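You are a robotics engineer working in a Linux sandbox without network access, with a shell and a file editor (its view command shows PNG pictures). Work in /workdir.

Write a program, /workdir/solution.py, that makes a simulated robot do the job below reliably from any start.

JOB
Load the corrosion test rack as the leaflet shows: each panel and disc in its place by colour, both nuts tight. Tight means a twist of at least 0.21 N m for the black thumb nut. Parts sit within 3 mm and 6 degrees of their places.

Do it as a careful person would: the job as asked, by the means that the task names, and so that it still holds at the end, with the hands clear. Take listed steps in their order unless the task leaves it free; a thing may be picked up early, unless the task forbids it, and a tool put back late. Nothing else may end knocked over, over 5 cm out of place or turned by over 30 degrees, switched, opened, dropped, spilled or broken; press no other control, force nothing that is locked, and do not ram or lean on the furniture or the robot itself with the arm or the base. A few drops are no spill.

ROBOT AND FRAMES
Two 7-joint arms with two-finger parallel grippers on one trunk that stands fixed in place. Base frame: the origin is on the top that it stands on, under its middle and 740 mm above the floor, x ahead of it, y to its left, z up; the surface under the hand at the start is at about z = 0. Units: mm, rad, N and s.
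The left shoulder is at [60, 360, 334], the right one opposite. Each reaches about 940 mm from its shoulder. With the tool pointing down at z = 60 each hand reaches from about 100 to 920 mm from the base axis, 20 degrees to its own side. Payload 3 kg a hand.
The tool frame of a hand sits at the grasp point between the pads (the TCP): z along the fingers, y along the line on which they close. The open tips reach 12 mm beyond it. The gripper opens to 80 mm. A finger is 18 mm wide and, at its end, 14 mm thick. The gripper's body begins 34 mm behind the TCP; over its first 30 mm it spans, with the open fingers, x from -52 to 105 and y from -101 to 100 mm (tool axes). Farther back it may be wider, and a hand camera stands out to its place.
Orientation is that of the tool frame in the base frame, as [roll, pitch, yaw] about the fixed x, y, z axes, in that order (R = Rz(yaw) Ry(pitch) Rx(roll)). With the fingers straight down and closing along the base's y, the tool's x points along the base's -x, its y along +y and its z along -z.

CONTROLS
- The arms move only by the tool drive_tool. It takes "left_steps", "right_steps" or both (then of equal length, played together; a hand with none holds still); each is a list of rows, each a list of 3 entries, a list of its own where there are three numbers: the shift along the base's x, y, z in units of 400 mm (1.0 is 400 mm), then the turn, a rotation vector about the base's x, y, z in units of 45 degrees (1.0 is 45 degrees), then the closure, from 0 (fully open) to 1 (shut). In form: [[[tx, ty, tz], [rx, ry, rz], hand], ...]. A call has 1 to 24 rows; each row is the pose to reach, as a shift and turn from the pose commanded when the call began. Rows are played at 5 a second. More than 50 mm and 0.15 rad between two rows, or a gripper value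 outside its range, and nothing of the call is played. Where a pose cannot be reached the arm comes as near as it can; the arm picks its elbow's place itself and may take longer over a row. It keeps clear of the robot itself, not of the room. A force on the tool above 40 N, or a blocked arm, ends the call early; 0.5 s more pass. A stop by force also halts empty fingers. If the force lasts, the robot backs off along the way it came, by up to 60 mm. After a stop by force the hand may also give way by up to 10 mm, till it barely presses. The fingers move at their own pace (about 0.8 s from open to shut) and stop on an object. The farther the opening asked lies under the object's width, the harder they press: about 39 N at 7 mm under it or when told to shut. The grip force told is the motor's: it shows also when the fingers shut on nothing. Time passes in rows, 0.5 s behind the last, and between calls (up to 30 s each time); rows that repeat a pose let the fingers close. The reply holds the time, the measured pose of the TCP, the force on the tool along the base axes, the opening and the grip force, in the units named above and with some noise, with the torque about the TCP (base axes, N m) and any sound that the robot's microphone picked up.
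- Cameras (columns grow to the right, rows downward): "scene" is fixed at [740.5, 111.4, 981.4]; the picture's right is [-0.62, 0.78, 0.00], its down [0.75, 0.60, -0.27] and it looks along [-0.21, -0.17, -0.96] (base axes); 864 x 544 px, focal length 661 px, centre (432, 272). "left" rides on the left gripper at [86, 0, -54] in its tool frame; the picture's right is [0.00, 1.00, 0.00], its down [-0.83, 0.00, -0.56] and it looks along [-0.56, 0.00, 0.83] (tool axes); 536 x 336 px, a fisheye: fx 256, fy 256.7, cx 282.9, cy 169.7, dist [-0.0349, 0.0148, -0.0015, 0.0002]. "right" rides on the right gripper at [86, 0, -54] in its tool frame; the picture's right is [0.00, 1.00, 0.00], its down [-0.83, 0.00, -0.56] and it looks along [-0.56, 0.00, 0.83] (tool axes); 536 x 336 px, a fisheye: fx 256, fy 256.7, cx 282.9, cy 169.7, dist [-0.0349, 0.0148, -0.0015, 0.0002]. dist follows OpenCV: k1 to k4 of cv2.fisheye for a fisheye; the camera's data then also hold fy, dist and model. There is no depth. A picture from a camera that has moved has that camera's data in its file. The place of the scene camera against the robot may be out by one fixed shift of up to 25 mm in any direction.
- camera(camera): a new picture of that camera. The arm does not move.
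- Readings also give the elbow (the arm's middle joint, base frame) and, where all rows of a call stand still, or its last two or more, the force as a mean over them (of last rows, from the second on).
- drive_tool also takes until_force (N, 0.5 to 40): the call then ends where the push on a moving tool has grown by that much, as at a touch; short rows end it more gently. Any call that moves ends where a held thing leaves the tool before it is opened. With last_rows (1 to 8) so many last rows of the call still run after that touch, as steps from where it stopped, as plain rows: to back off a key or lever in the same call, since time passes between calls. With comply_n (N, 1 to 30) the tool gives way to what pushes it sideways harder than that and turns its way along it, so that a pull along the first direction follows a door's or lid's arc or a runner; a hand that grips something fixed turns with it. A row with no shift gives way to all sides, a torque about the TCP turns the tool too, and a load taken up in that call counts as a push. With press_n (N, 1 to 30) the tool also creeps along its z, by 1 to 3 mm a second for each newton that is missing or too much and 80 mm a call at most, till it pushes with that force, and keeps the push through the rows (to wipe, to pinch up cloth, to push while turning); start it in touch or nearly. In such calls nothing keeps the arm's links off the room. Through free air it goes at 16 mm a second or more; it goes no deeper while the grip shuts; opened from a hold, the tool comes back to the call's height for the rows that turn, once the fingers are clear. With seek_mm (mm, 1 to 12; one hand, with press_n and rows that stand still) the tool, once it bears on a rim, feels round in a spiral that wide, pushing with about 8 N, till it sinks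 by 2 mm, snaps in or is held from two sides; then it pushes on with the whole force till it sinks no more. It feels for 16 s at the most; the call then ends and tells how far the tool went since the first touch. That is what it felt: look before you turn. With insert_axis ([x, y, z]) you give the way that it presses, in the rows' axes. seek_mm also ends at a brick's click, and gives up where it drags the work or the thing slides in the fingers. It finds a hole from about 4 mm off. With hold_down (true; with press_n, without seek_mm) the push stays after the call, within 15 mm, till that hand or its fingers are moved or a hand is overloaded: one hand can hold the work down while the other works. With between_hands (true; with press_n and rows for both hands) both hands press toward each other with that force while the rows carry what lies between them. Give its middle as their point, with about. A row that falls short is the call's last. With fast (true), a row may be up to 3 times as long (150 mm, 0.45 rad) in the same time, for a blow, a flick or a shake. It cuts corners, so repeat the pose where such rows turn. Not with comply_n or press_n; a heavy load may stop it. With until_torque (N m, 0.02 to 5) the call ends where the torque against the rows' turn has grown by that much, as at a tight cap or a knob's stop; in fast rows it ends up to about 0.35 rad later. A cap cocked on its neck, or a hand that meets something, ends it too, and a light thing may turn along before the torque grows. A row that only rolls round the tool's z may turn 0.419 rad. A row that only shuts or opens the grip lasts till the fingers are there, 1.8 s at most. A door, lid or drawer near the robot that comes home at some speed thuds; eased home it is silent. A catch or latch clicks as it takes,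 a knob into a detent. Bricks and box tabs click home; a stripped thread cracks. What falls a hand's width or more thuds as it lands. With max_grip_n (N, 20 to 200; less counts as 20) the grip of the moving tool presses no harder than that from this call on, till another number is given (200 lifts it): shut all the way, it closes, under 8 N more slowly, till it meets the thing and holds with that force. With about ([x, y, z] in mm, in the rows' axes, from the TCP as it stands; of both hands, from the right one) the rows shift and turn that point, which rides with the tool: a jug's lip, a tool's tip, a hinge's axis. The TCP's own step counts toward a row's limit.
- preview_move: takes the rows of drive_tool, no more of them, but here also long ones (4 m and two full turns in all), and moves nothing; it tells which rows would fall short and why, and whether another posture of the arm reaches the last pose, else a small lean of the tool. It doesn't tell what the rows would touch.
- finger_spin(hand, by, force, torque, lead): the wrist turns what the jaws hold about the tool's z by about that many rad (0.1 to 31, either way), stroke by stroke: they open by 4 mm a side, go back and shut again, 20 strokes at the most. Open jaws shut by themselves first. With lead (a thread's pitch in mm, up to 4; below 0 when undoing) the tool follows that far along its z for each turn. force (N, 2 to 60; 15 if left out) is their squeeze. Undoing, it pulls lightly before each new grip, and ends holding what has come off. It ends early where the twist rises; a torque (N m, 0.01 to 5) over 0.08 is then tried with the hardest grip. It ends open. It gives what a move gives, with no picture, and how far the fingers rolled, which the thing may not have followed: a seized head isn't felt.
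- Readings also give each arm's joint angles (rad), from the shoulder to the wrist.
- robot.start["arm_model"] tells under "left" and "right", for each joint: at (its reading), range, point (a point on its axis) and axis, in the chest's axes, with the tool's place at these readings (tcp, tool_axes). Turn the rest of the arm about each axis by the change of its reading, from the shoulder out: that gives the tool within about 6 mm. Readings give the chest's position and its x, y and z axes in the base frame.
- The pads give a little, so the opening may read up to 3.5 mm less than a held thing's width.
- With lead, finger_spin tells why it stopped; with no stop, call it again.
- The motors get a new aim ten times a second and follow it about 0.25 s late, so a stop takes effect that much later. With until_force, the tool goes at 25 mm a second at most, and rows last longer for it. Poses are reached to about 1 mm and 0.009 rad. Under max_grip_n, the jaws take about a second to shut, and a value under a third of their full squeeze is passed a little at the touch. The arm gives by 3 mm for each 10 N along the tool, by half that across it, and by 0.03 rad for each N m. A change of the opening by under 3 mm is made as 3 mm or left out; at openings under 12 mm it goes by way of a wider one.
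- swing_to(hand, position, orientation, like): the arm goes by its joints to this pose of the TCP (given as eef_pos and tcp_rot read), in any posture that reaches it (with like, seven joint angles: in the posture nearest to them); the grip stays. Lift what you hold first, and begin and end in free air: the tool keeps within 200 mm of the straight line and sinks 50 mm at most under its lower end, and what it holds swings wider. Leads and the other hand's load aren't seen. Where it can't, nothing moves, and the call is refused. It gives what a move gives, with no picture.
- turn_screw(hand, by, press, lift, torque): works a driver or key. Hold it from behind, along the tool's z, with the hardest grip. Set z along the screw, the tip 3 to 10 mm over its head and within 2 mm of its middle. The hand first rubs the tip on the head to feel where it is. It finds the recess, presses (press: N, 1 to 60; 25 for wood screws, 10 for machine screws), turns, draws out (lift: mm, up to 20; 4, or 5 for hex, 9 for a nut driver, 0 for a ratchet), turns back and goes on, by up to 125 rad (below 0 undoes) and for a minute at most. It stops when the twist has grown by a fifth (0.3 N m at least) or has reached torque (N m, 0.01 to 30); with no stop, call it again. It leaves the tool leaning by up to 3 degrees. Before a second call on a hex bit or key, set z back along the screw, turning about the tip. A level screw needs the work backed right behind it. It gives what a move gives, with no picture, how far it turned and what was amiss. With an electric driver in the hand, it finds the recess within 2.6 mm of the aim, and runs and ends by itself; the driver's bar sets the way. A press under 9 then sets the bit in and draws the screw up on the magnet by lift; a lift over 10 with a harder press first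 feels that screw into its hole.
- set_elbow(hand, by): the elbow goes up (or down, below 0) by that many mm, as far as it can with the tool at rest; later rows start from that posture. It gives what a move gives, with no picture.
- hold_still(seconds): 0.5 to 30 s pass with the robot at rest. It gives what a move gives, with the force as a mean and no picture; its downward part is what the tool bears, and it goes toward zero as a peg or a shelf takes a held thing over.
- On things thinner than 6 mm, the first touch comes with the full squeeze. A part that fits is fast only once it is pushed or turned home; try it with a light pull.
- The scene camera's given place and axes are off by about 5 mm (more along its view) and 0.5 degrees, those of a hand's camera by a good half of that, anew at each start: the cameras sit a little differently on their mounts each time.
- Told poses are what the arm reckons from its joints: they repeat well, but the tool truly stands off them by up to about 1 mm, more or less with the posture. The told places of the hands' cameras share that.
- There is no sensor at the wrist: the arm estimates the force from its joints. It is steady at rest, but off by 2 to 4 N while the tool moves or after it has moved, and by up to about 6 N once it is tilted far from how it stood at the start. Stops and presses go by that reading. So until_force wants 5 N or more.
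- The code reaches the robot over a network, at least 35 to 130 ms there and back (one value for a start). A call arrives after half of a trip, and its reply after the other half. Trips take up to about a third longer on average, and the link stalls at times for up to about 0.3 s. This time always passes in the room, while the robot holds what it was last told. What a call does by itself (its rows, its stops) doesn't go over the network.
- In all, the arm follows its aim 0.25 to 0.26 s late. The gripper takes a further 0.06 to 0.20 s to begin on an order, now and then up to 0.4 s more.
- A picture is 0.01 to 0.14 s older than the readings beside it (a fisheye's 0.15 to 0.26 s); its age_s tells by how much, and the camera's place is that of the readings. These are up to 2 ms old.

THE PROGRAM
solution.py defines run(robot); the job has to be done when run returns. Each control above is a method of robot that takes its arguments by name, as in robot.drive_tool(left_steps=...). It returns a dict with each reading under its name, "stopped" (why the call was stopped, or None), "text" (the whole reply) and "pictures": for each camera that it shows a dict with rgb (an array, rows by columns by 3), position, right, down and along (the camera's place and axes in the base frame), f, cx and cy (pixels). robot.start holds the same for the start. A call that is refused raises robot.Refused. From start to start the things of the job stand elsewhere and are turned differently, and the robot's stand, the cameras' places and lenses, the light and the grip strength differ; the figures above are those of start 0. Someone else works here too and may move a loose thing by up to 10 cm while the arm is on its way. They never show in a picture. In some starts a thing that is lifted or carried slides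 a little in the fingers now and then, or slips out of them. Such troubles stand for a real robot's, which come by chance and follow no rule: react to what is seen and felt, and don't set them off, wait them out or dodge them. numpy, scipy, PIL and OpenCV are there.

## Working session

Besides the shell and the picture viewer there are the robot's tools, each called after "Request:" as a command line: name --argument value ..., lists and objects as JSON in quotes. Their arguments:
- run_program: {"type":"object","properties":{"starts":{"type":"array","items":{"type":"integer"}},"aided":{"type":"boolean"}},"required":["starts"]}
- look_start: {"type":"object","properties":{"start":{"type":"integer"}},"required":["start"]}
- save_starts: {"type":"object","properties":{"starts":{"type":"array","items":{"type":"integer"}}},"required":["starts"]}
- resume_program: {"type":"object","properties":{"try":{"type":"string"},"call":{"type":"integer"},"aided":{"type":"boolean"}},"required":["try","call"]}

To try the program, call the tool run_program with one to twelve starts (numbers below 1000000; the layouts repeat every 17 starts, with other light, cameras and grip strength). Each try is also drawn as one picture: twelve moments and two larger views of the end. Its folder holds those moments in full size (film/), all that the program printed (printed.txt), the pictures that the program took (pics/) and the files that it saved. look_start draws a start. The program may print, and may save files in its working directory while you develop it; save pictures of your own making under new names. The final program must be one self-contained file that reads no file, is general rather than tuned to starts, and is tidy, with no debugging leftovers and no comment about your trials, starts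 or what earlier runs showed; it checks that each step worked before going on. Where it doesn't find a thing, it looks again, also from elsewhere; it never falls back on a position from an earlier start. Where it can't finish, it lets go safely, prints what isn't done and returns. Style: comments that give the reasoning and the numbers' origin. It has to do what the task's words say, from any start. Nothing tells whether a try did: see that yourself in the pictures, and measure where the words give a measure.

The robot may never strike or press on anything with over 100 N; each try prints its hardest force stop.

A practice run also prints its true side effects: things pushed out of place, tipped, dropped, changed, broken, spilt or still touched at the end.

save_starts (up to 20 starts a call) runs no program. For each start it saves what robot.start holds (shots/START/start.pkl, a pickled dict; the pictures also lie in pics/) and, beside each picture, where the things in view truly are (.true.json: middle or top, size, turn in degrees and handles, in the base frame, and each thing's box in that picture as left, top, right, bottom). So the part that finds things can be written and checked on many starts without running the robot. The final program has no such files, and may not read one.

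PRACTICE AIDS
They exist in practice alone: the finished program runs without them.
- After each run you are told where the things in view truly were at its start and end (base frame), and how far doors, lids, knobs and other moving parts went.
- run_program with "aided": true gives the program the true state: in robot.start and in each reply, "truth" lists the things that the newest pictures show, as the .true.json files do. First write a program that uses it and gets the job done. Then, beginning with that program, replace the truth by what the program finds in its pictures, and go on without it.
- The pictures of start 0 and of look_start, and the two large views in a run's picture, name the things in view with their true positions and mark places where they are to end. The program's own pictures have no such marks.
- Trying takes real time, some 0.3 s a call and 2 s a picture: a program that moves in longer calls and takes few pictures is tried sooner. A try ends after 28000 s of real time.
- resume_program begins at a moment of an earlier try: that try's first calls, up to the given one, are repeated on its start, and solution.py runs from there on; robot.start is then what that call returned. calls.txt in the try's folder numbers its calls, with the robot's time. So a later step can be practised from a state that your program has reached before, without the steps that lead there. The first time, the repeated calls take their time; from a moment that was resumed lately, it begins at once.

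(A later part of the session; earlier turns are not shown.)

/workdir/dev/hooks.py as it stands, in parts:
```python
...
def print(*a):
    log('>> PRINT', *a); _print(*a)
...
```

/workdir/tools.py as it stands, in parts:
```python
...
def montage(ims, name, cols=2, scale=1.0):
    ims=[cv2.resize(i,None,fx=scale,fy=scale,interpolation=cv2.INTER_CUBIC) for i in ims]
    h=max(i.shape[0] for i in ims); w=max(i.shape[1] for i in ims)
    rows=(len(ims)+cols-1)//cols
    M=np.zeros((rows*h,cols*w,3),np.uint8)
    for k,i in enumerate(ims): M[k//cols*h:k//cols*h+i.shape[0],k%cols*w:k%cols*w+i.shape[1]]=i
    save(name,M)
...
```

```bash
cd /workdir; cat tools.py; grep -n -B4 'stopped on its way' runs/015_start0/log.txt | grep -v '>>' | cut -c1-330 | head -40
```

```text
import pickle, json, numpy as np, cv2
def load(s): return pickle.load(open(f'/workdir/shots/{s}/start.pkl','rb'))
def truth(s): return json.load(open(f'/workdir/shots/{s}/pics/000_scene.true.json'))['things']
def save(name, rgb): cv2.imwrite('/workdir/v/'+name, np.ascontiguousarray(rgb[...,::-1]))
def pk(f): return pickle.load(open(f,'rb'))
def montage(ims, name, cols=2, scale=1.0):
    ims=[cv2.resize(i,None,fx=scale,fy=scale,interpolation=cv2.INTER_CUBIC) for i in ims]
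    h=max(i.shape[0] for i in ims); w=max(i.shape[1] for i in ims)
    rows=(len(ims)+cols-1)//cols
    M=np.zeros((rows*h,cols*w,3),np.uint8)
    for k,i in enumerate(ims): M[k//cols*h:k//cols*h+i.shape[0],k%cols*w:k%cols*w+i.shape[1]]=i
    save(name,M)
class Cam:
    def __init__(s,p):
        s.p=np.array(p['position'],float); s.R=np.array([p['right'],p['down'],p['along']],float).T
        u,_,vt=np.linalg.svd(s.R); s.R=u@vt
        s.f=p['f']; s.fy=p.get('fy',p['f']); s.cx=p['cx']; s.cy=p['cy']; s.k=p.get('dist') if p.get('model')=='fisheye' else None
        s.rgb=p.get('rgb')
    def proj(s,P):
        q=(np.asarray(P,float)-s.p)@s.R
        if s.k is None: return np.stack([s.f*q[...,0]/q[...,2]+s.cx,s.fy*q[...,1]/q[...,2]+s.cy],-1)
        r=np.hypot(q[...,0],q[...,1])+1e-12; t=np.arctan2(r,q[...,2]); k=s.k
        td=t*(1+k[0]*t**2+k[1]*t**4+k[2]*t**6+k[3]*t**8)
        return np.stack([s.f*td*q[...,0]/r+s.cx,s.fy*td*q[...,1]/r+s.cy],-1)
    def ray(s,uv):
        uv=np.asarray(uv,float); x=(uv[...,0]-s.cx)/s.f; y=(uv[...,1]-s.cy)/s.fy
        if s.k is None: d=np.stack([x,y,np.ones_like(x)],-1)
        else:
            td=np.hypot(x,y)+1e-12; t=td.copy(); k=s.k
            for _ in range(8): t=td/(1+k[0]*t**2+k[1]*t**4+k[2]*t**6+k[3]*t**8)
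            d=np.stack([np.sin(t)*x/td,np.sin(t)*y/td,np.cos(t)],-1)
        d=d@s.R.T; return d/np.linalg.norm(d,axis=-1,keepdims=True)
    def on(s,uv,z):
        d=s.ray(uv); return s.p+d*((z-s.p[2])/d[...,2])[...,None]
    def warp(s,o,ex,ey,w,h,res=0.25):
        X,Y=np.meshgrid(np.arange(0,w,res),np.arange(0,h,res))
        P=np.asarray(o,float)+X[...,None]*np.asarray(ex,float)+Y[...,None]*np.asarray(ey,float)
        uv=s.proj(P).astype(np.float32)
        return cv2.remap(s.rgb,uv[...,0],uv[...,1],cv2.INTER_CUBIC)
def tri(obs):
    A=np.zeros((3,3)); b=np.zeros(3)
    for c,uv in obs:
        d=c.ray(uv); M=np.eye(3)-np.outer(d,d); A+=M; b+=M@c.p
    P=np.linalg.solve(A,b); return P,[np.round(c.proj(P)-uv,1) for c,uv in obs]
from scipy.spatial.transform import Rotation as Rot
from scipy.optimize import least_squares
from scipy import ndimage as ndi
def fixed(p,m):
    c=Cam(p); c.p=c.p+c.R@m[:3]; c.R=c.R@Rot.from_rotvec(m[3:6]).as_matrix(); return c
def circle(c,r,n=60,ax=(0,0,1)):
    ax=np.array(ax,float); ax/=np.linalg.norm(ax); e1=np.cross(ax,[0.3,1,0.1]); e1/=np.linalg.norm(e1); e2=np.cross(ax,e1)
    a=np.arange(n)*2*np.pi/n
    return np.asarray(c,float)+r*(np.cos(a)[:,None]*e1+np.sin(a)[:,None]*e2), (-np.sin(a)[:,None]*e1+np.cos(a)[:,None]*e2)
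def edges(cam,P,T,rng=5):
    uv=cam.proj(P); t=cam.proj(P+0.2*T)-uv; t/=np.linalg.norm(t,axis=1,keepdims=True); n=np.stack([t[:,1],-t[:,0]],1)
    s=np.arange(-rng-1,rng+1.01,0.25)
    G=uv[:,None]+s[None,:,None]*n[:,None]
    im=cv2.GaussianBlur(cam.rgb.astype(np.float32),(0,0),0.7)
    pr=cv2.remap(im,G[...,0].astype(np.float32),G[...,1].astype(np.float32),cv2.INTER_CUBIC)
    g=np.linalg.norm(pr[:,4:]-pr[:,:-4],axis=2); ss=s[2:-2]
    k=np.clip(g.argmax(1),1,len(ss)-2); i=np.arange(len(P))
    a,b,c=g[i,k-1],g[i,k],g[i,k+1]; d=np.clip(0.5*(a-c)/np.minimum(a-2*b+c,-1e-6),-1,1)*0.25
    ok=(b>8)&(uv[:,0]>8)&(uv[:,0]<528)&(uv[:,1]>5)&(uv[:,1]<330)&(k>1)&(k<len(ss)-2)
    return uv+(ss[k]+d)[:,None]*n,n,ok
def draw(cam,curves,box=None,sc=3):
    im=cv2.resize(cam.rgb,None,fx=sc,fy=sc,interpolation=cv2.INTER_CUBIC)
    for P in curves:
        uv=(cam.proj(P)+0.5)*sc-0.5
        for q in uv: cv2.circle(im,(int(round(q[0])),int(round(q[1]))),0,(255,0,255),-1)
    if box is not None: im=im[box[1]*sc:box[3]*sc,box[0]*sc:box[2]*sc]
    return im
def ortho(cam,o,ex,ey,w,h,res=0.2,lab=(0,0),sg=(1,1),step=10,gain=1.0):
    im=np.clip(cam.warp(o,ex,ey,w,h,res)*gain,0,255).astype(np.uint8)
    for a in np.arange(0,w,step):
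        x=int(round(a/res)); im[::6,x]=(255,255,0); cv2.putText(im,str(int(lab[0]+sg[0]*a)),(x+2,12),0,0.4,(255,255,0),1)
    for a in np.arange(0,h,step):
        y=int(round(a/res)); im[y,::6]=(255,255,0); cv2.putText(im,str(int(lab[1]+sg[1]*a)),(2,y+12),0,0.4,(255,255,0),1)
    return im
def pic(f):
    p=pk(f)
    if 'jpg' in p: p['rgb']=cv2.imdecode(p['jpg'],1)
    return p
def src():
    import glob; g={}
    exec(''.join(open(f).read() for f in sorted(glob.glob('/workdir/src/*.py')))+open('/workdir/dev/log.py').read(),g); return g
def overlay(view,things,others=(),sc=3,box=None,gain=1.0,flip=True):
    im=cv2.resize(np.clip(view.rgb*gain,0,255).astype(np.uint8),None,fx=sc,fy=sc,interpolation=cv2.INTER_CUBIC)
    for t in things:
        P=view.outline(t,[o for o in list(things)+list(others) if o is not t])[0]
        for q in view.project(P): cv2.circle(im,tuple(int(round(a)) for a in (q+.5)*sc-.5),1,(255,0,255),-1)
    if box is not None: im=im[box[1]*sc:box[3]*sc,box[0]*sc:box[2]*sc]
    return np.ascontiguousarray(im[::-1,::-1]) if flip else im
MATS={0:(500,0,0),1:(424.3,0,45),2:(424.3,0,45),3:(500,-200,0),4:(500,-100,0),5:(424.3,0,45),6:(500,-100,0),7:(424.3,0,45),8:(424.3,0,45),9:(424.3,0,45),10:(500,-100,0),11:(500,0,0),12:(424.3,0,45),13:(500,0,0),14:(459.6,-35.4,45),15:(500,-200,0),16:(459.6,-35.4,45)}
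def views_of(g,d,mounts=None):
    import glob
    out=[]
    for f in sorted(glob.glob(f'/workdir/runs/{d}/p*.pkl')):
        p=pic(f); v=g['View'](p); v.side=p['side']; v.name=f.split('/')[-1][:-4]; v.truth=p.get('truth'); v.gap=p.get('gap') or 80
        st=load(0); T=np.eye(4); T[:3,3]=(86,0,-54)
        cam=g['inv'](g['tool']((515,219.8,281.7)))@g['View'](st['pictures']['left']).told
        v.tool=v.told@g['inv'](cam); v.blockers=[g['HAND'].at(v.tool),g['make_fingers'](v.gap).at(v.tool)]
        out.append(v)
    return out
def matpose(g,s):
    x,y,a=MATS[s%17]; return g['shift'](x,y)@g['turn'](g['Z'],a)@g['shift'](4.7,9)
235-#250 t439 drive r n5  p[498.2, -85.4, 160.7] F[-0.2, 1.7, -2.4] T-0.15 gap26.1/0  
236-#251 camera right
238-#254 t443 drive r n14  p[579.8, -349.7, 131.3] F[-1.2, 1.2, -1.9] T-0.05 gap33.9/0 stopped in row 13: the arm was blocked {'the right forearm leant on something, up to 19 N': '', 'stops so far': 1, 'stopped in row 13 (right hand)': 'the arm was blocked; the commanded pose is now the measured one'}
--
459-#495 t803 drive r n1 max_grip_n=200.0 p[689.8, -247.0, 15.8] F[-0.6, 1.3, -1.1] T0.08 gap17.7/39  {'stops so far': 2}
460-#496 t804 drive r n4  p[690.2, -247.2, 46.2] F[-0.3, 1.4, -2.4] T0.1 gap17.7/39  {'stops so far': 2}
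462-#499 t809 drive r n22  p[644.6, -235.9, 169.4] F[0.5, 1.8, -1.6] T-0.07 gap17.7/39 stopped in row 15: the arm was blocked {'the right forearm leant on something, up to 21 N': '', 'stops so far': 3, 'stopped in row 15 (right hand)': 'the arm was blocked; the commanded pose is now the measured one'}
465-#502 t810 drive r n9  p[640.6, -234.1, 165.8] F[-0.2, 0.7, -3.4] T-0.07 gap17.7/39 stopped in row 4: the arm was blocked (forearm on something outside) {'the right forearm leant on something, up to 52 N': '', 'stops so far': 4, 'stopped in row 4 (right hand)': 'the arm was blocked (forearm on something outside); the commande
468-#505 t812 drive r n9  p[637.9, -231.3, 165.6] F[-1.3, 0.5, -3.5] T-0.12 gap17.7/39 stopped in row 3: the arm was blocked (forearm on something outside) {'the right forearm leant on something, up to 30 N': '', 'stops so far': 5, 'stopped in row 3 (right hand)': 'the arm was blocked (forearm on something outside); the commande
471-#508 t813 drive r n9  p[636.5, -228.1, 164.1] F[-2.6, 1.3, -1.5] T-0.08 gap17.7/39 stopped in row 3: the arm was blocked (forearm on something outside) {'the right forearm leant on something, up to 33 N': '', 'hardest press of base, trunk or arm so far': '31 N', 'stops so far': 6, 'stopped in row 3 (right hand)': 'the arm wa
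474-#511 t814 drive r n9  p[635.2, -225.8, 163.8] F[-0.6, 1.1, -1.7] T-0.08 gap17.7/39 stopped in row 3: the arm was blocked (forearm on something outside) {'the right forearm leant on something, up to 28 N': '', 'hardest press of base, trunk or arm so far': '31 N', 'stops so far': 7, 'stopped in row 3 (right hand)': 'the arm wa
477-#514 t816 drive r n9  p[634.1, -223.9, 162.9] F[-0.5, 0.3, -1.6] T-0.04 gap17.7/39 stopped in row 3: the arm was blocked (forearm on something outside) {'the right forearm leant on something, up to 24 N': '', 'hardest press of base, trunk or arm so far': '31 N', 'stops so far': 8, 'stopped in row 3 (right hand)': 'the arm wa
480-#517 t817 drive r n9  p[633.5, -222.4, 163.2] F[-0.1, 1.1, -1.8] T0.01 gap17.7/39 stopped in row 3: the arm was blocked (forearm on something outside) {'the right forearm leant on something, up to 14 N': '', 'hardest press of base, trunk or arm so far': '31 N', 'stops so far': 9, 'stopped in row 3 (right hand)': 'the arm was
483-#520 t818 drive r n9  p[631.1, -219.4, 161.9] F[0.1, 0.2, -2.9] T-0.05 gap17.7/39 stopped in row 3: the arm was blocked (forearm on something outside) {'the right forearm leant on something, up to 38 N': '', 'hardest press of base, trunk or arm so far': '34 N', 'stops so far': 10, 'stopped in row 3 (right hand)': 'the arm wa
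486-#523 t820 drive r n9  p[628.7, -214.5, 162.0] F[-1.4, -0.8, -3.2] T-0.16 gap17.7/39 stopped in row 3: the arm was blocked (forearm on something outside) {'the right forearm leant on something, up to 37 N': '', 'hardest press of base, trunk or arm so far': '37 N', 'stops so far': 11, 'stopped in row 3 (right hand)': 'the arm 
489-#526 t821 drive r n9  p[626.3, -210.4, 161.3] F[-0.4, -0.8, -3.3] T-0.07 gap17.7/39 stopped in row 3: the arm was blocked (forearm on something outside) {'the right forearm leant on something, up to 33 N': '', 'hardest press of base, trunk or arm so far': '37 N', 'stops so far': 12, 'stopped in row 3 (right hand)': 'the arm 
492-#529 t823 drive r n7  p[625.1, -207.4, 160.3] F[-1.5, -0.6, -2.1] T-0.2 gap17.7/39 stopped in row 3: the arm was blocked (forearm on something outside) {'the right forearm leant on something, up to 30 N': '', 'hardest press of base, trunk or arm so far': '37 N', 'stops so far': 13, 'stopped in row 3 (right hand)': 'the arm w
495-#532 t824 drive r n7  p[624.0, -204.7, 159.7] F[-0.1, 0.8, -1.5] T-0.01 gap17.7/39 stopped in row 3: the arm was blocked (forearm on something outside) {'the right forearm leant on something, up to 32 N': '', 'hardest press of base, trunk or arm so far': '37 N', 'stops so far': 14, 'stopped in row 3 (right hand)': 'the arm w
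498-#535 t826 drive r n7  p[621.6, -201.0, 159.5] F[-0.3, 0.3, -2.8] T-0.03 gap17.7/38 stopped in row 3: the arm was blocked (forearm on something outside) {'the right forearm leant on something, up to 51 N': '', 'hardest press of base, trunk or arm so far': '48 N', 'stops so far': 15, 'stopped in row 3 (right hand)': 'the arm w
501-#538 t827 drive r n7  p[619.9, -198.9, 158.7] F[-0.7, 0.7, -3.4] T-0.1 gap17.7/39 stopped in row 3: the arm was blocked (forearm on something outside) {'the right forearm leant on something, up to 39 N': '', 'hardest press of base, trunk or arm so far': '48 N', 'stops so far': 16, 'stopped in row 3 (right hand)': 'the arm wa
504-#541 t829 drive r n7  p[621.9, -191.5, 152.9] F[0.2, 0.8, -3.6] T0.09 gap17.7/39 stopped in row 5: the arm was blocked {'the right forearm leant on something, up to 32 N': '', 'hardest press of base, trunk or arm so far': '48 N', 'stops so far': 17, 'stopped in row 5 (right hand)': 'the arm was blocked; the commanded pose is
507-#544 t830 drive r n6  p[623.0, -195.1, 150.7] F[-0.4, 0.1, -1.8] T-0.07 gap17.7/39 stopped in row 4: the arm was blocked {'the right forearm leant on something, up to 29 N': '', 'hardest press of base, trunk or arm so far': '48 N', 'stops so far': 18, 'stopped in row 4 (right hand)': 'the arm was blocked; the commanded pose 
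```

View /workdir/runs/015_start0/film.png

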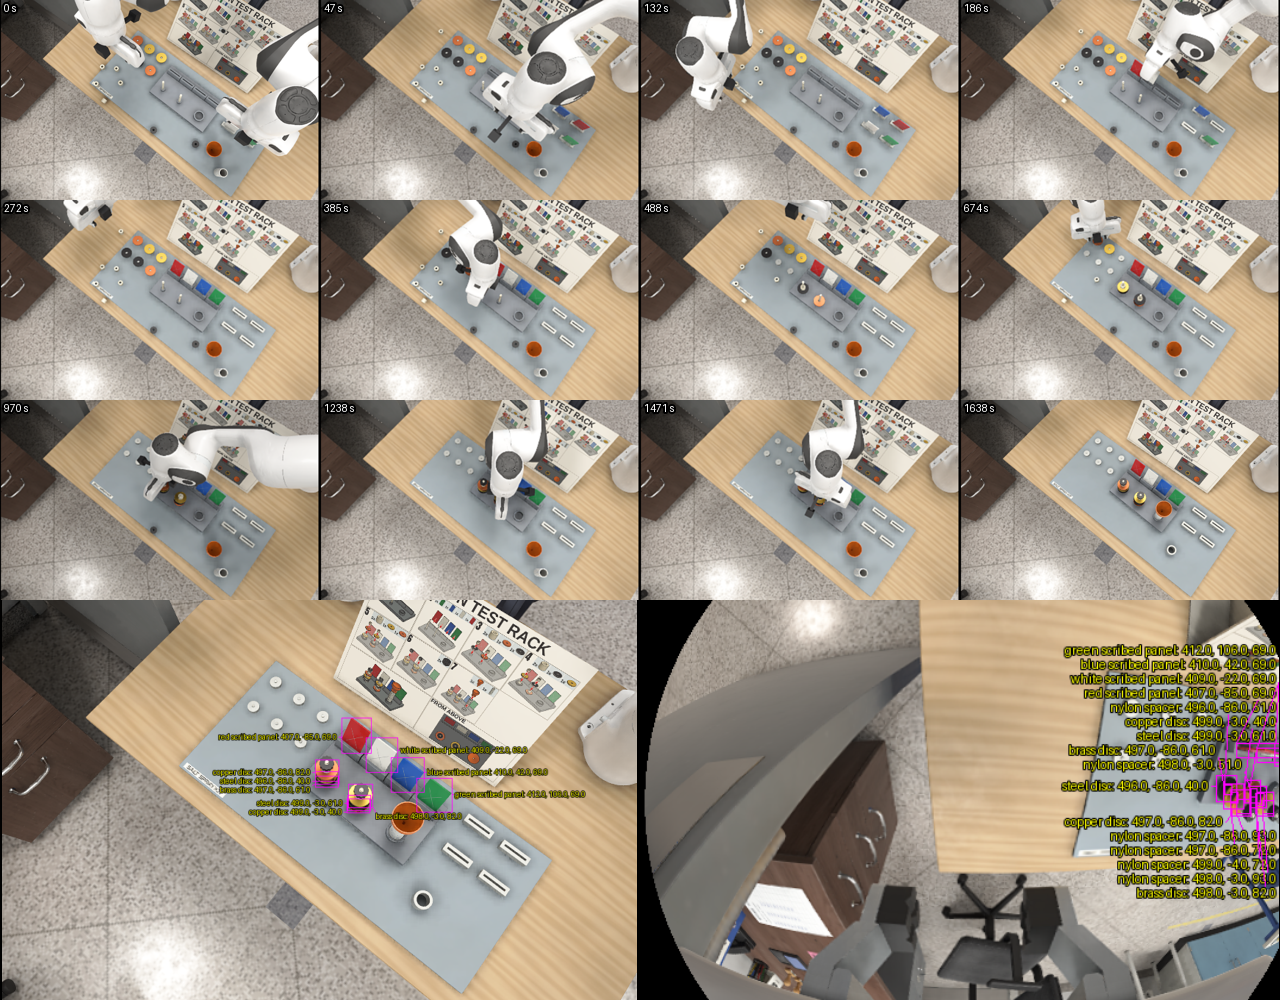

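```bash
cd /workdir; ls runs/015_start0/film; cat runs/015_start0/printed.txt | tail -20; sed -n '236,240p;462,466p' runs/015_start0/calls.txt | cut -c1-300; grep -h -o "the [a-z]* [a-z]* leant on[^']*" runs/*/log.txt | sed 's/up to.*//' | sort | uniq -c; grep -c leant runs/*/log.txt
```

```text
00_0s.png
01_47s.png
02_132s.png
03_186s.png
04_272s.png
05_385s.png
06_488s.png
07_674s.png
08_970s.png
09_1238s.png
10_1471s.png
11_1638s.png
Trying again: the fingers met something above the white spacer.
Trying again: the white spacer slipped out of the fingers.
Trying again: the white spacer was no longer where it had been.
Trying again: the brass disc slipped out of the fingers.
Trying again: the right hand was stopped on its way.
Trying again: the right hand was stopped on its way.
Trying again: the right hand was stopped on its way.
Trying again: the right hand was stopped on its way.
Trying again: the right hand was stopped on its way.
Trying again: the right hand was stopped on its way.
Trying again: the right hand was stopped on its way.
Trying again: the right hand was stopped on its way.
Trying again: the right hand was stopped on its way.
Trying again: the right hand was stopped on its way.
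Trying again: the right hand was stopped on its way.
Trying again: the right hand was stopped on its way.
Trying again: the right hand was stopped on its way.
Trying again: the right hand was stopped on its way.
Trying again: the right hand was stopped on its way.
Trying again: the right hand was stopped on its way.
236 417.9 s camera
237 419.1 s drive_tool
238 420.7 s drive_tool
239 421.9 s drive_tool
240 423.4 s drive_tool
462 756.9 s drive_tool
463 756.9 s camera
464 758.8 s drive_tool
465 760.1 s drive_tool
466 767.2 s drive_tool
     19 the right forearm leant on something, 
runs/010_start54/log.txt:0
runs/010_start61/log.txt:0
runs/011_start61/log.txt:0
runs/012_start61/log.txt:0
runs/013_start61/log.txt:0
runs/014_start61/log.txt:0
runs/015_start0/log.txt:19
runs/015_start52/log.txt:0
runs/015_start64/log.txt:0
runs/015_start65/log.txt:0
runs/015_start66/log.txt:0
runs/015_start67/log.txt:0
```

```bash
cd /workdir; python3 -c "
from tools import *
ims=[cv2.imread('runs/015_start0/film/'+f)[...,::-1] for f in ('00_0s.png','06_488s.png','07_674s.png','02_132s.png')]
print(ims[0].shape)
montage(ims,'m.png',2,0.9)
"; ls runs/015_start0/pics | head -5; ls runs/015_start0/pics | wc -l; sed -n '225,262p' runs/015_start0/log.txt | cut -c1-200
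```

```text
(400, 640, 3)
000_left.json
000_left.png
000_right.json
000_right.png
000_scene.json
234
#240 t423 drive r n4  p[585.5, -242.1, 52.6] F[0.1, -0.6, -4.5] T-0.06 gap18.3/40  
>> PICKED 0s white spacer [585.0 -241.3 15.8] z[0.00 -0.00 1.00] h-6.5 right stage None like 0.64 held [-0.3 0.0 7.4] z[-0.00 -0.01 -1.00] h179.8
#243 t427 drive r n13  p[500.2, -85.5, 147.2] F[-0.1, 2.0, -3.5] T-0.11 gap18.3/39  
#244 camera right
>> sight [-1.7 0.2 8.2] z[-0.03 -0.00 -1.00] h179.8 agree 0.57 0.59 0.46 rack [465.4 9.0 0.1] z[-0.00 0.00 1.00] h0.1
#245 t428 drive r n2  p[500.6, -87.3, 141.4] F[-0.8, 0.8, -1.8] T-0.11 gap18.3/40  
#246 t430 drive r n12 until_force=9 p[500.8, -87.2, 135.9] F[0.0, 0.0, -3.1] T-0.08 gap18.0/39 stopped in row 4: TOUCH {'stopped in row 4 (right hand)': "the force on the tool changed by as much as wa
#247 t435 drive r n3 press_n=8 seek_mm=4 insert_axis=[0.0, -0.0, -1.0] p[499.0, -85.0, 116.4] F[-1.0, 0.7, -1.5] T-0.06 gap18.0/39 stopped in row 3: it sank and bears again, or is held from two sides 
#248 t436 drive r n1  p[499.0, -85.1, 116.3] F[-1.0, 0.7, -2.0] T-0.06 gap26.1/0  
#249 t437 drive r n2  p[499.0, -85.1, 116.4] F[-1.1, 0.8, -2.0] T-0.05 gap26.1/0  
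#250 t439 drive r n5  p[498.2, -85.4, 160.7] F[-0.2, 1.7, -2.4] T-0.15 gap26.1/0  
#251 camera right
>> SEATED white spacer 1 [-0.81  0.77  0.81] [ 0.67  0.03 -0.  ] 0.78 0.78
#254 t443 drive r n14  p[579.8, -349.7, 131.3] F[-1.2, 1.2, -1.9] T-0.05 gap33.9/0 stopped in row 13: the arm was blocked {'the right forearm leant on something, up to 19 N': '', 'stops so far': 1, 's
>> pick raised the right hand was stopped on its way
>> PRINT Trying again: the right hand was stopped on its way.
#257 t445 drive r n6  p[578.3, -347.9, 67.6] F[-0.4, 1.6, -2.4] T-0.03 gap33.9/0  {'stops so far': 1}
#258 camera right
#259 t446 drive r n2  p[579.1, -347.9, 45.0] F[-2.7, 0.9, -1.9] T-0.1 gap33.9/0  {'stops so far': 1}
#260 t448 drive r n5 until_force=9 p[579.4, -348.1, 29.6] F[-0.8, 1.6, -2.5] T0.03 gap33.9/0 stopped in row 5: the arm was blocked {'the right forearm leant on something, up to 17 N': '', 'stops so fa
#261 t449 drive r n3  p[579.6, -348.7, 74.8] F[-2.6, 2.6, -2.7] T-0.06 gap33.9/0  {'stops so far': 2}
#263 t452 drive r n13  p[519.3, -338.7, 168.9] F[-1.7, 0.4, -3.9] T-0.1 gap33.9/0  {'stops so far': 2}
#264 camera right
#266 t457 drive r n21  p[590.7, -407.2, 169.0] F[-1.5, 1.6, -2.9] T0.03 gap33.9/0  {'stops so far': 2}
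#267 camera right
>> find white spacer 4s 0.73 [548, -297, 16] t0; 0.66 [579, -349, 16] t0
#269 t466 drive r n21  p[506.0, -295.3, 148.9] F[-0.1, 1.0, -3.1] T-0.09 gap33.9/0  {'stops so far': 2}
#270 camera right
#272 t471 drive r n21  p[559.8, -336.7, 148.7] F[-0.6, 1.9, -1.4] T-0.1 gap33.9/0  {'stops so far': 2}
#273 camera right
>> inspect white spacer [547.6 -297.1 15.6] z[0.00 0.00 1.00] h-4.8 -> white spacer [548.4 -296.7 15.4] z[0.00 -0.00 1.00] h-11.1 0.75 0.75
>> pick raised the fingers met something above the white spacer
>> PRINT Trying again: the fingers met something above the white spacer.
#276 t475 drive r n14  p[548.1, -296.2, 67.6] F[-1.0, 1.9, -1.9] T-0.04 gap33.9/0  {'stops so far': 2}
#277 camera right
#278 t477 drive r n3  p[547.8, -296.7, 44.5] F[-0.9, 2.2, -1.9] T-0.06 gap33.9/0  {'stops so far': 2}
#279 t478 drive r n5 until_force=9 p[548.5, -296.9, 22.7] F[-1.4, 1.8, -1.8] T-0.09 gap33.9/0  {'stops so far': 2}
#280 t480 drive r n1 max_grip_n=200.0 p[548.4, -296.9, 22.5] F[-1.3, 1.8, -2.0] T-0.11 gap19.1/39  {'stops so far': 2}
```

View /workdir/v/m.png

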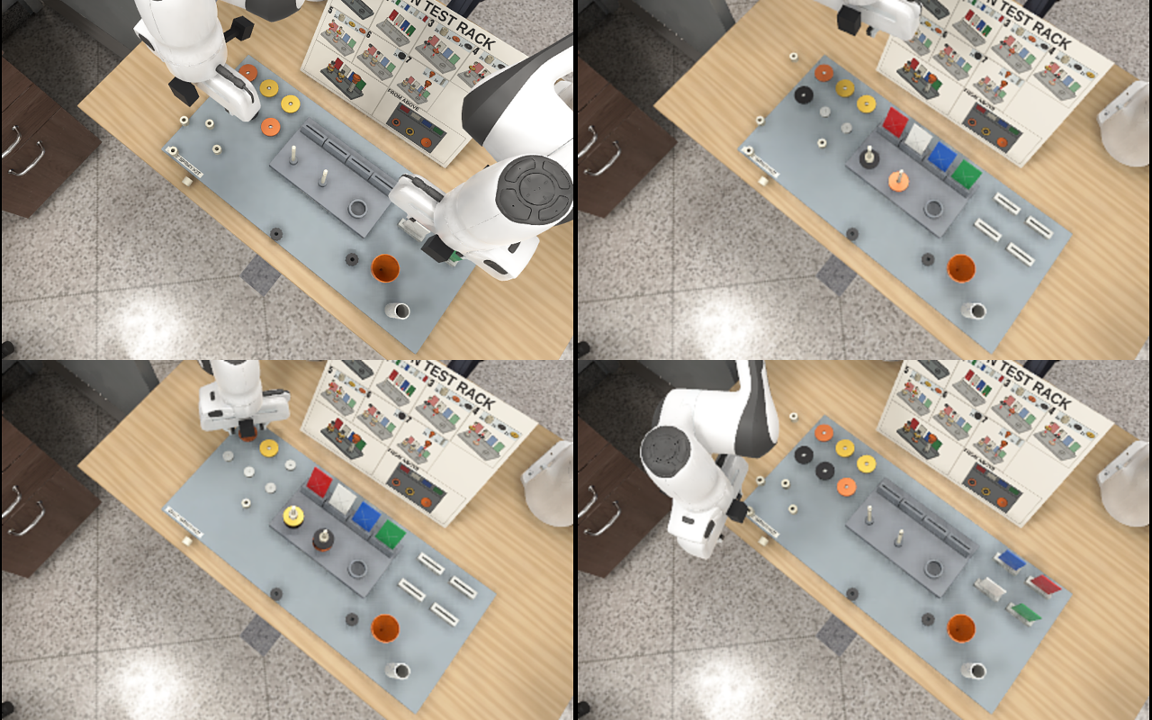

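```bash
cd /workdir; sed -n '672,800p' runs/015_start0/log.txt | grep -E '>>|finge|hold_' | cut -c1-200 | grep -v hold_ ; echo ------; grep -n '>>' runs/015_start64/log.txt | cut -c1-200 | sed -n '17,75p'
```

```text
>> twist 0.16
>> twist 0.33
>> twist 0.17
>> twist 0.2
>> twist 0.12
>> twist 0.13
>> twist 0.07
#738 t1451 finge r n0 by=31 lead=1.5 force=15 torque=0.3 p[498.1, -2.9, 117.3] F[0.0, 2.6, -2.8] T-0.05 gap42.3/0 the twist at the wrist rose to the torque asked for {'hardest press of base, trunk or 
>> twist 0.42
>> twist 0.23
>> twist 0.06
>> twist 0.04
>> twist 0.02
#769 t1501 finge r n0 by=31 lead=1.5 force=15 torque=0.3 p[499.0, -3.0, 117.1] F[0.6, 2.3, -3.6] T-0.05 gap42.0/0 the twist at the wrist rose to the torque asked for {'hardest press of base, trunk or 
>> twist 0.13
>> twist 0.09
>> twist 0.2
>> twist 0.05
>> twist 0.27
>> twist 0.14
------
52:>> find collector cup 3s 0.46 [668, 461, 15] t0
53:>> find white spacer 10s 0.68 [355, -130, 15] t0; 0.64 [554, -276, 16] t0; 0.64 [570, -158, 16] t0; 0.60 [649, -188, 16] t0; 0.44 [250, -244, 10] t90; 0.38 [274, -308, 10] t90
60:>> inspect white spacer [249.7 -244.3 9.8] z[0.93 0.36 0.00] h17.6 -> None 0.15 0.15
65:>> inspect white spacer [274.3 -307.6 9.9] z[-0.60 0.80 -0.00] h-49.1 -> None 0.20 0.19
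79:>> find collector cup 6s 0.47 [668, 461, 15] t0
80:>> find white spacer 11s 0.23 [302, -267, 8] t0; 0.22 [306, -245, 8] t0
86:>> inspect white spacer [302.0 -267.4 8.1] z[0.00 -0.00 1.00] h0.1 -> None 0.21 0.23
91:>> inspect white spacer [306.4 -244.9 7.9] z[0.00 -0.00 1.00] h-0.0 -> None 0.16 0.17
106:>> find collector cup 6s 0.28 [288, -262, 15] t0
107:>> find white spacer 12s 0.33 [664, 459, 10] t90; 0.33 [301, -285, 10] t90
112:>> inspect white spacer [664.4 459.4 9.9] z[1.00 0.00 0.00] h0.0 -> None 0.00 0.00
118:>> inspect white spacer [300.6 -285.4 9.9] z[-0.18 0.98 -0.00] h-74.1 -> None 0.02 0.20
127:>> PICKED 0s red panel [382.9 301.4 47.9] z[0.01 -0.00 1.00] h-0.2 H left stage None like 0.65 held [-0.0 -0.2 33.6] z[-0.00 0.01 -1.00] h-90.0
130:>> sight [1.3 0.8 33.5] z[-0.05 -0.00 -1.00] h-90.0 agree 0.77 0.76 0.57 rack [464.3 11.8 -0.6] z[-0.00 -0.00 1.00] h0.1
137:>> SEATED red panel 1 [-0.48 -1.14  0.12] [-0.02 -2.68 -0.47] 0.19 0.09
144:>> SEATED red panel 3 [-1.84 -1.89  0.58] [ 0.34 -0.38  0.06] 0.62 0.58
158:>> find white panel 10s 0.37 [681, 458, 40] t1H
163:>> inspect white panel [680.9 458.1 40.1] z[-0.01 -0.00 1.00] h0.4 H -> None 0.28 0.32
164:>> find white spacer 4s 
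165:>> pick raised the jaws didn't shut on the white panel
166:>> PRINT Trying again: the jaws didn't shut on the white panel.
181:>> find white panel 10s 0.51 [459, 216, 48] t1H
186:>> inspect white panel [459.4 216.0 48.1] z[-0.02 0.00 1.00] h0.4 H -> white panel [458.2 215.9 47.8] z[-0.04 -0.01 1.00] h3.1 H 0.48 0.47
187:>> find collector cup 3s 0.69 [573, 211, 24] t0
188:>> find white spacer 7s 0.45 [295, -220, 10] t90; 0.40 [299, -260, 10] t90
194:>> inspect white spacer [295.5 -220.4 9.9] z[1.00 0.04 -0.00] h-175.6 -> None 0.31 0.30
199:>> inspect white spacer [299.2 -259.6 9.9] z[1.00 0.02 -0.01] h-177.7 -> None 0.24 0.24
208:>> PICKED 0s white panel [458.2 215.9 47.8] z[-0.04 -0.01 1.00] h3.1 H left stage None like 0.56 held [-0.3 0.3 33.1] z[0.00 -0.01 -1.00] h-90.7
211:>> sight [0.8 1.1 32.1] z[0.01 -0.00 -1.00] h-90.7 agree 0.80 0.80 0.58 rack [464.4 11.4 -0.7] z[-0.00 -0.00 1.00] h-0.0
218:>> SEATED white panel 1 [-1.56 -1.03 -0.56] [ 0.62  0.83 -0.98] 0.63 0.64
225:>> PICKED 0s blue panel [384.2 215.2 47.8] z[0.01 -0.00 1.00] h0.9 H left stage None like 0.76 held [0.3 0.0 32.5] z[-0.00 -0.00 -1.00] h-90.3
228:>> sight [0.5 1.0 31.8] z[-0.00 -0.00 -1.00] h-90.5 agree 0.71 0.73 0.58 rack [464.0 11.6 -0.5] z[-0.00 -0.00 1.00] h-0.1
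235:>> SEATED blue panel 1 [-1.18 -0.83  0.21] [-0.14 -0.44  0.13] 0.68 0.38
242:>> PICKED 0s green panel [458.7 301.3 48.2] z[0.01 -0.00 1.00] h0.6 H left stage None like 0.72 held [0.3 -0.0 32.2] z[0.01 0.00 -1.00] h-89.9
245:>> sight [2.3 0.5 32.4] z[-0.02 0.01 -1.00] h-90.0 agree 0.67 0.65 0.54 rack [463.7 11.8 -0.2] z[0.00 0.00 1.00] h-0.4
252:>> sight [5.3 0.7 30.7] z[-0.04 -0.00 -1.00] h-89.7 agree 0.71 0.69 0.60 rack [464.0 11.4 -0.2] z[-0.00 0.00 1.00] h-0.5
259:>> sight [7.5 0.6 29.4] z[-0.10 0.00 -1.00] h-89.9 agree 0.67 0.67 0.55 rack [464.5 11.6 -0.0] z[0.00 0.00 1.00] h-0.6
266:>> sight [17.1 0.5 33.9] z[-0.22 0.00 -0.98] h-89.6 agree 0.67 0.74 0.56 rack [464.3 11.6 -0.1] z[-0.00 0.00 1.00] h-0.6
274:>> SEATED green panel 1 [ 0.98 -1.34 -0.4 ] [0.16 1.46 1.08] 0.71 0.61
283:>> find steel disc 4s 0.75 [466, -312, 19] t0H
288:>> inspect steel disc [465.5 -311.9 18.8] z[0.00 -0.00 1.00] h0.3 H -> steel disc [465.7 -311.7 19.2] z[0.00 0.00 1.00] h-0.3 H 0.72 0.72
289:>> find white spacer 3s 0.71 [553, -275, 16] t0; 0.67 [546, -408, 8] t0; 0.67 [448, -452, 8] t0
294:>> inspect white spacer [553.4 -275.4 15.7] z[-0.00 -0.00 1.00] h-8.2 -> white spacer [553.8 -275.8 15.6] z[0.00 -0.00 1.00] h-2.5 0.73 0.73
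299:>> inspect white spacer [546.0 -407.9 7.7] z[0.00 0.00 1.00] h-6.8 -> white spacer [545.6 -408.5 7.7] z[0.00 -0.00 1.00] h-13.9 0.69 0.68
300:>> pick raised the steel disc was no longer where it had been
301:>> PRINT Trying again: the steel disc was no longer where it had been.
309:>> find steel disc 4s 0.73 [466, -246, 19] t0H
314:>> inspect steel disc [465.6 -246.1 18.9] z[0.00 0.00 1.00] h0.1 H -> steel disc [466.0 -246.0 19.1] z[0.00 0.00 1.00] h-0.6 H 0.74 0.74
315:>> pick raised the steel disc was no longer where it had been
316:>> PRINT Trying again: the steel disc was no longer where it had been.
324:>> find steel disc 4s 0.74 [466, -312, 19] t0H
329:>> inspect steel disc [465.6 -312.1 18.9] z[0.00 -0.00 1.00] h0.3 H -> steel disc [465.7 -311.9 19.1] z[0.00 0.00 1.00] h1.2 H 0.73 0.73
330:>> pick raised the steel disc was no longer where it had been
331:>> PRINT Trying again: the steel disc was no longer where it had been.
339:>> find steel disc 5s 0.74 [466, -246, 19] t0H
344:>> inspect steel disc [465.5 -246.0 18.8] z[0.00 0.00 1.00] h0.6 H -> steel disc [465.6 -245.9 19.0] z[0.01 0.00 1.00] h1.0 H 0.74 0.74
345:>> pick raised the steel disc was no longer where it had been
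346:>> PRINT Trying again: the steel disc was no longer where it had been.
354:>> find steel disc 4s 0.74 [465, -312, 19] t0H
```

```bash
cd /workdir; for s in 65 67 66; do echo "--- $s"; grep -n '>>' runs/015_start$s/log.txt | cut -c1-220 | sed -n '5,60p'; done
```

```text
--- 65
33:>> find red panel 10s 0.53 [163, 96, 47] t1H
34:>> find blue panel 5s 0.67 [223, 35, 48] t1H
35:>> find green panel 4s 0.67 [217, 149, 48] t1H
36:>> find orange funnel 4s 0.70 [379, 210, 46] t1
37:>> find black nut 3s 0.79 [610, -24, 17] t0; 0.78 [470, 100, 16] t0
38:>> find steel disc 4s 0.73 [607, -234, 19] t0H; 0.71 [652, -277, 20] t0H
39:>> find copper disc 5s 0.68 [561, -187, 19] t0H; 0.59 [600, -330, 20] t0H
40:>> find brass disc 6s 0.67 [510, -240, 20] t0H; 0.55 [557, -287, 20] t0H
47:>> inspect brass disc [556.5 -286.9 19.7] z[-0.00 0.00 1.00] h1.3 H -> brass disc [555.9 -287.2 19.6] z[0.00 0.00 1.00] h-7.7 H 0.82 0.82
48:>> find collector tube 4s 0.66 [325, 114, 54] t0
49:>> find white panel 16s 0.46 [275, 87, 48] t2H
56:>> inspect white panel [274.7 87.0 48.5] z[0.03 0.01 1.00] h44.4 H -> white panel [278.0 88.5 47.8] z[0.00 0.00 1.00] h45.2 H 0.65 0.66
57:>> find collector cup 2s 0.32 [858, -490, 15] t0
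58:>> find white spacer 13s 0.71 [613, -131, 16] t0; 0.62 [838, -225, 8] t0; 0.62 [743, -216, 16] t0; 0.51 [760, -304, 8] t0; 0.47 [748, -353, 8] t0; 0.45 [788, -147, 18] t90
64:>> inspect white spacer [760.3 -303.7 7.8] z[0.00 0.00 1.00] h0.8 -> white spacer [762.4 -304.8 7.8] z[0.00 0.00 1.00] h-7.4 0.71 0.71
69:>> inspect white spacer [747.7 -353.3 7.8] z[0.00 0.00 1.00] h-0.4 -> white spacer [749.9 -354.8 7.8] z[0.00 0.00 1.00] h4.1 0.72 0.72
74:>> inspect white spacer [787.6 -147.3 17.9] z[0.69 0.73 -0.00] h-138.5 -> white spacer [793.7 -150.5 18.0] z[0.77 0.64 0.00] h36.0 0.35 0.38
81:>> find red panel 0s 
82:>> pick raised the red panel was no longer where it had been
83:>> PRINT Trying again: the red panel was no longer where it had been.
97:>> find red panel 6s 
114:>> find red panel 2s 
130:>> find red panel 13s 0.21 [149, 63, 10] t90
137:>> inspect red panel [148.7 63.3 9.5] z[-0.71 0.71 0.00] h-157.4 -> None 0.02 0.02
138:>> PRINT Stopped: no red panel is to be found. Not done: red panel in slot 1, white panel in slot 2, blue panel in slot 3, green panel in slot 4, steel disc on stud 1, copper disc on stud 2, white spacer on stud 1, w
--- 67
32:>> find red panel 8s 0.49 [164, 95, 48] t1H
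33:>> find blue panel 5s 0.59 [225, 34, 48] t1H
34:>> find green panel 7s 0.55 [218, 148, 48] t0H
35:>> find orange funnel 5s 0.70 [364, 167, 47] t0
36:>> find black nut 2s 0.82 [474, 140, 16] t0; 0.55 [614, 57, 8] t0
37:>> find steel disc 3s 0.72 [609, -234, 19] t0H; 0.72 [655, -280, 20] t0H
38:>> find copper disc 5s 0.72 [562, -187, 20] t0H; 0.59 [602, -333, 20] t0H
39:>> find brass disc 5s 0.66 [509, -241, 19] t0H; 0.52 [558, -299, 11] t0
46:>> inspect brass disc [557.7 -299.1 10.8] z[-0.00 0.00 1.00] h1.4 -> brass disc [552.4 -291.1 11.0] z[-0.00 0.00 1.00] h1.8 0.39 0.42
47:>> find collector tube 4s 0.67 [283, 299, 52] t0
48:>> find white panel 16s 0.54 [279, 88, 48] t0H
55:>> inspect white panel [279.1 88.0 48.1] z[0.01 0.01 1.00] h45.0 H -> white panel [279.0 87.8 48.1] z[0.00 0.00 1.00] h44.9 H 0.61 0.61
56:>> find collector cup 3s 0.38 [799, -550, 15] t0
57:>> find white spacer 14s 0.71 [625, -40, 16] t0; 0.69 [693, -65, 16] t0; 0.67 [654, -148, 16] t0; 0.64 [713, -155, 16] t0; 0.38 [621, -274, 18] t90; 0.36 [585, -276, 18] t90
63:>> inspect white spacer [620.6 -273.8 17.9] z[0.90 0.44 0.00] h22.6 -> None 0.23 0.11
68:>> inspect white spacer [584.6 -275.6 17.9] z[0.98 0.19 0.00] h20.9 -> None 0.17 0.18
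83:>> find collector cup 5s 0.39 [394, 29, 40] t0
84:>> find white spacer 12s 0.36 [585, -276, 18] t90; 0.30 [579, -240, 18] t90
91:>> inspect white spacer [584.6 -275.6 17.9] z[0.98 0.19 0.00] h20.9 -> None 0.17 0.18
96:>> inspect white spacer [578.7 -239.6 17.8] z[0.96 0.27 0.00] h9.9 -> None 0.04 0.04
111:>> find collector cup 5s 0.40 [394, 29, 40] t0
112:>> find white spacer 10s 0.37 [111, -40, 10] t90; 0.36 [580, -244, 18] t90
118:>> inspect white spacer [110.6 -40.4 9.9] z[-0.76 0.65 -0.00] h-31.3 -> white spacer [110.4 -41.2 9.9] z[-0.63 0.78 -0.00] h-42.6 0.39 0.42
125:>> inspect white spacer [580.1 -244.0 17.9] z[0.95 0.32 0.00] h11.8 -> None 0.03 0.04
132:>> PICKED 0s red panel [164.0 94.5 47.9] z[0.01 0.01 1.00] h43.9 H right stage None like 0.48 held [0.3 -0.1 32.7] z[-0.00 0.00 -1.00] h-89.9
135:>> sight [0.5 0.7 32.4] z[-0.02 -0.00 -1.00] h-90.1 agree 0.72 0.74 0.56 rack [427.0 -53.0 -0.0] z[-0.00 -0.00 1.00] h45.3
143:>> SEATED red panel 1 [-0.88 -0.73  0.52] [ 0.74 -0.49 -0.94] 0.61 0.43
157:>> find white panel 11s 0.27 [309, -36, 27] t90
163:>> inspect white panel [308.6 -36.2 27.4] z[-0.71 0.71 -0.00] h-51.7 -> None 0.00 0.00
164:>> find white spacer 4s 
165:>> pick raised the white panel slipped out of the fingers
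166:>> PRINT Trying again: the white panel slipped out of the fingers.
180:>> find white panel 12s 0.36 [770, -103, 10] t90
186:>> inspect white panel [769.6 -102.7 9.5] z[-0.73 0.68 0.00] h67.1 -> None 0.34 0.14
187:>> find collector cup 1s 0.33 [765, -524, 15] t0
188:>> find white spacer 5s 0.46 [381, -142, 18] t90
193:>> inspect white spacer [380.9 -141.6 17.9] z[0.72 0.69 -0.00] h-128.3 -> None 0.30 0.01
208:>> find white panel 7s 0.29 [295, -49, 9] t90
215:>> inspect white panel [295.5 -49.2 9.4] z[-0.69 0.72 0.00] h51.8 -> None 0.30 0.27
216:>> find collector cup 3s 
217:>> find white spacer 4s 0.39 [237, 97, 18] t90
222:>> inspect white spacer [237.4 97.1 17.8] z[-0.04 1.00 -0.00] h-90.1 -> None 0.14 0.18
237:>> find white panel 8s 0.27 [356, 32, 27] t90
242:>> inspect white panel [355.7 32.3 27.0] z[0.71 0.71 -0.00] h-75.7 -> None 0.34 0.00
243:>> find collector cup 2s 
244:>> find white spacer 3s 0.37 [273, 62, 18] t90
250:>> inspect white spacer [273.1 61.7 17.9] z[-0.71 0.71 0.00] h128.0 -> None 0.11 0.17
251:>> PRINT Stopped: no white panel is to be found. Not done: white panel in slot 2, blue panel in slot 3, green panel in slot 4, steel disc on stud 1, copper disc on stud 2, white spacer on stud 1, white spacer on stud
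--- 66
34:>> find red panel 8s 0.38 [377, 116, 48] t0H
35:>> find blue panel 12s 0.52 [386, 15, 48] t0H
36:>> find green panel 3s 
37:>> find orange funnel 3s 0.68 [625, 130, 46] t0
38:>> find black nut 3s 0.78 [648, -168, 15] t0; 0.77 [644, -258, 15] t0
39:>> find steel disc 4s 0.73 [465, -512, 19] t0H; 0.71 [465, -446, 19] t0H
40:>> find copper disc 5s 0.73 [466, -380, 19] t0H; 0.72 [390, -511, 20] t0H
41:>> find brass disc 6s 0.73 [391, -380, 19] t0H; 0.72 [390, -446, 19] t0H
42:>> find collector tube 5s 0.60 [500, -5, 53] t0
43:>> find white panel 14s 0.46 [478, 23, 9] t90
48:>> inspect white panel [477.6 23.4 9.4] z[0.04 1.00 -0.00] h-96.0 -> None 0.23 0.24
49:>> find collector cup 4s 0.66 [576, 11, 24] t0
50:>> find white spacer 10s 0.69 [591, -344, 16] t0; 0.64 [611, -587, 8] t0; 0.62 [446, -645, 8] t0; 0.59 [370, -637, 8] t0; 0.55 [680, -362, 8] t0; 0.54 [674, -515, 10] t90
56:>> inspect white spacer [680.3 -362.1 8.0] z[0.00 -0.00 1.00] h-0.3 -> white spacer [677.7 -364.5 8.2] z[0.00 0.00 1.00] h-0.4 0.45 0.48
61:>> inspect white spacer [674.3 -515.3 9.8] z[1.00 -0.05 -0.00] h175.4 -> white spacer [677.6 -515.4 9.8] z[1.00 -0.01 -0.00] h178.6 0.46 0.48
75:>> find green panel 6s 0.26 [460, 101, 48] t0H
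76:>> find white panel 19s 0.46 [238, 103, 1] t90
82:>> inspect white panel [237.7 103.1 1.5] z[-0.03 1.00 -0.00] h-167.5 -> None 0.18 0.19
97:>> find white panel 19s 0.42 [214, 131, 40] t1H
104:>> inspect white panel [214.4 131.4 40.1] z[-0.01 0.01 1.00] h4.7 H -> None 0.25 0.29
113:>> find red panel 0s 
114:>> find white panel 0s 
115:>> pick raised the red panel was no longer where it had been
116:>> PRINT Trying again: the red panel was no longer where it had been.
139:>> find red panel 4s 
140:>> find white panel 13s 0.51 [353, -813, 40] t0H
146:>> inspect white panel [352.8 -812.6 40.0] z[0.00 0.00 1.00] h171.6 H -> None 0.01 0.01
168:>> find red panel 0s 
169:>> find white panel 3s 0.29 [711, -588, 40] t0H
176:>> inspect white panel [711.3 -587.6 40.0] z[0.00 0.01 1.00] h0.3 H -> None 0.09 0.09
191:>> find red panel 1s 
192:>> find white panel 7s 0.55 [182, 155, 40] t1H
195:>> inspect raised the right hand was stopped on its way
196:>> PRINT Trying again: the right hand was stopped on its way.
211:>> find red panel 2s 
212:>> find white panel 12s 0.47 [461, 18, 48] t1H
218:>> inspect white panel [461.5 18.1 47.9] z[-0.01 -0.00 1.00] h-0.2 H -> white panel [461.1 16.2 48.1] z[-0.00 -0.00 1.00] h0.3 H 0.53 0.53
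235:>> find red panel 0s 
251:>> find red panel 1s 
252:>> PRINT Stopped: no red panel is to be found. Not done: red panel in slot 1, white panel in slot 2, blue panel in slot 3, green panel in slot 4, steel disc on stud 1, copper disc on stud 2, white spacer on stud 1, w
```

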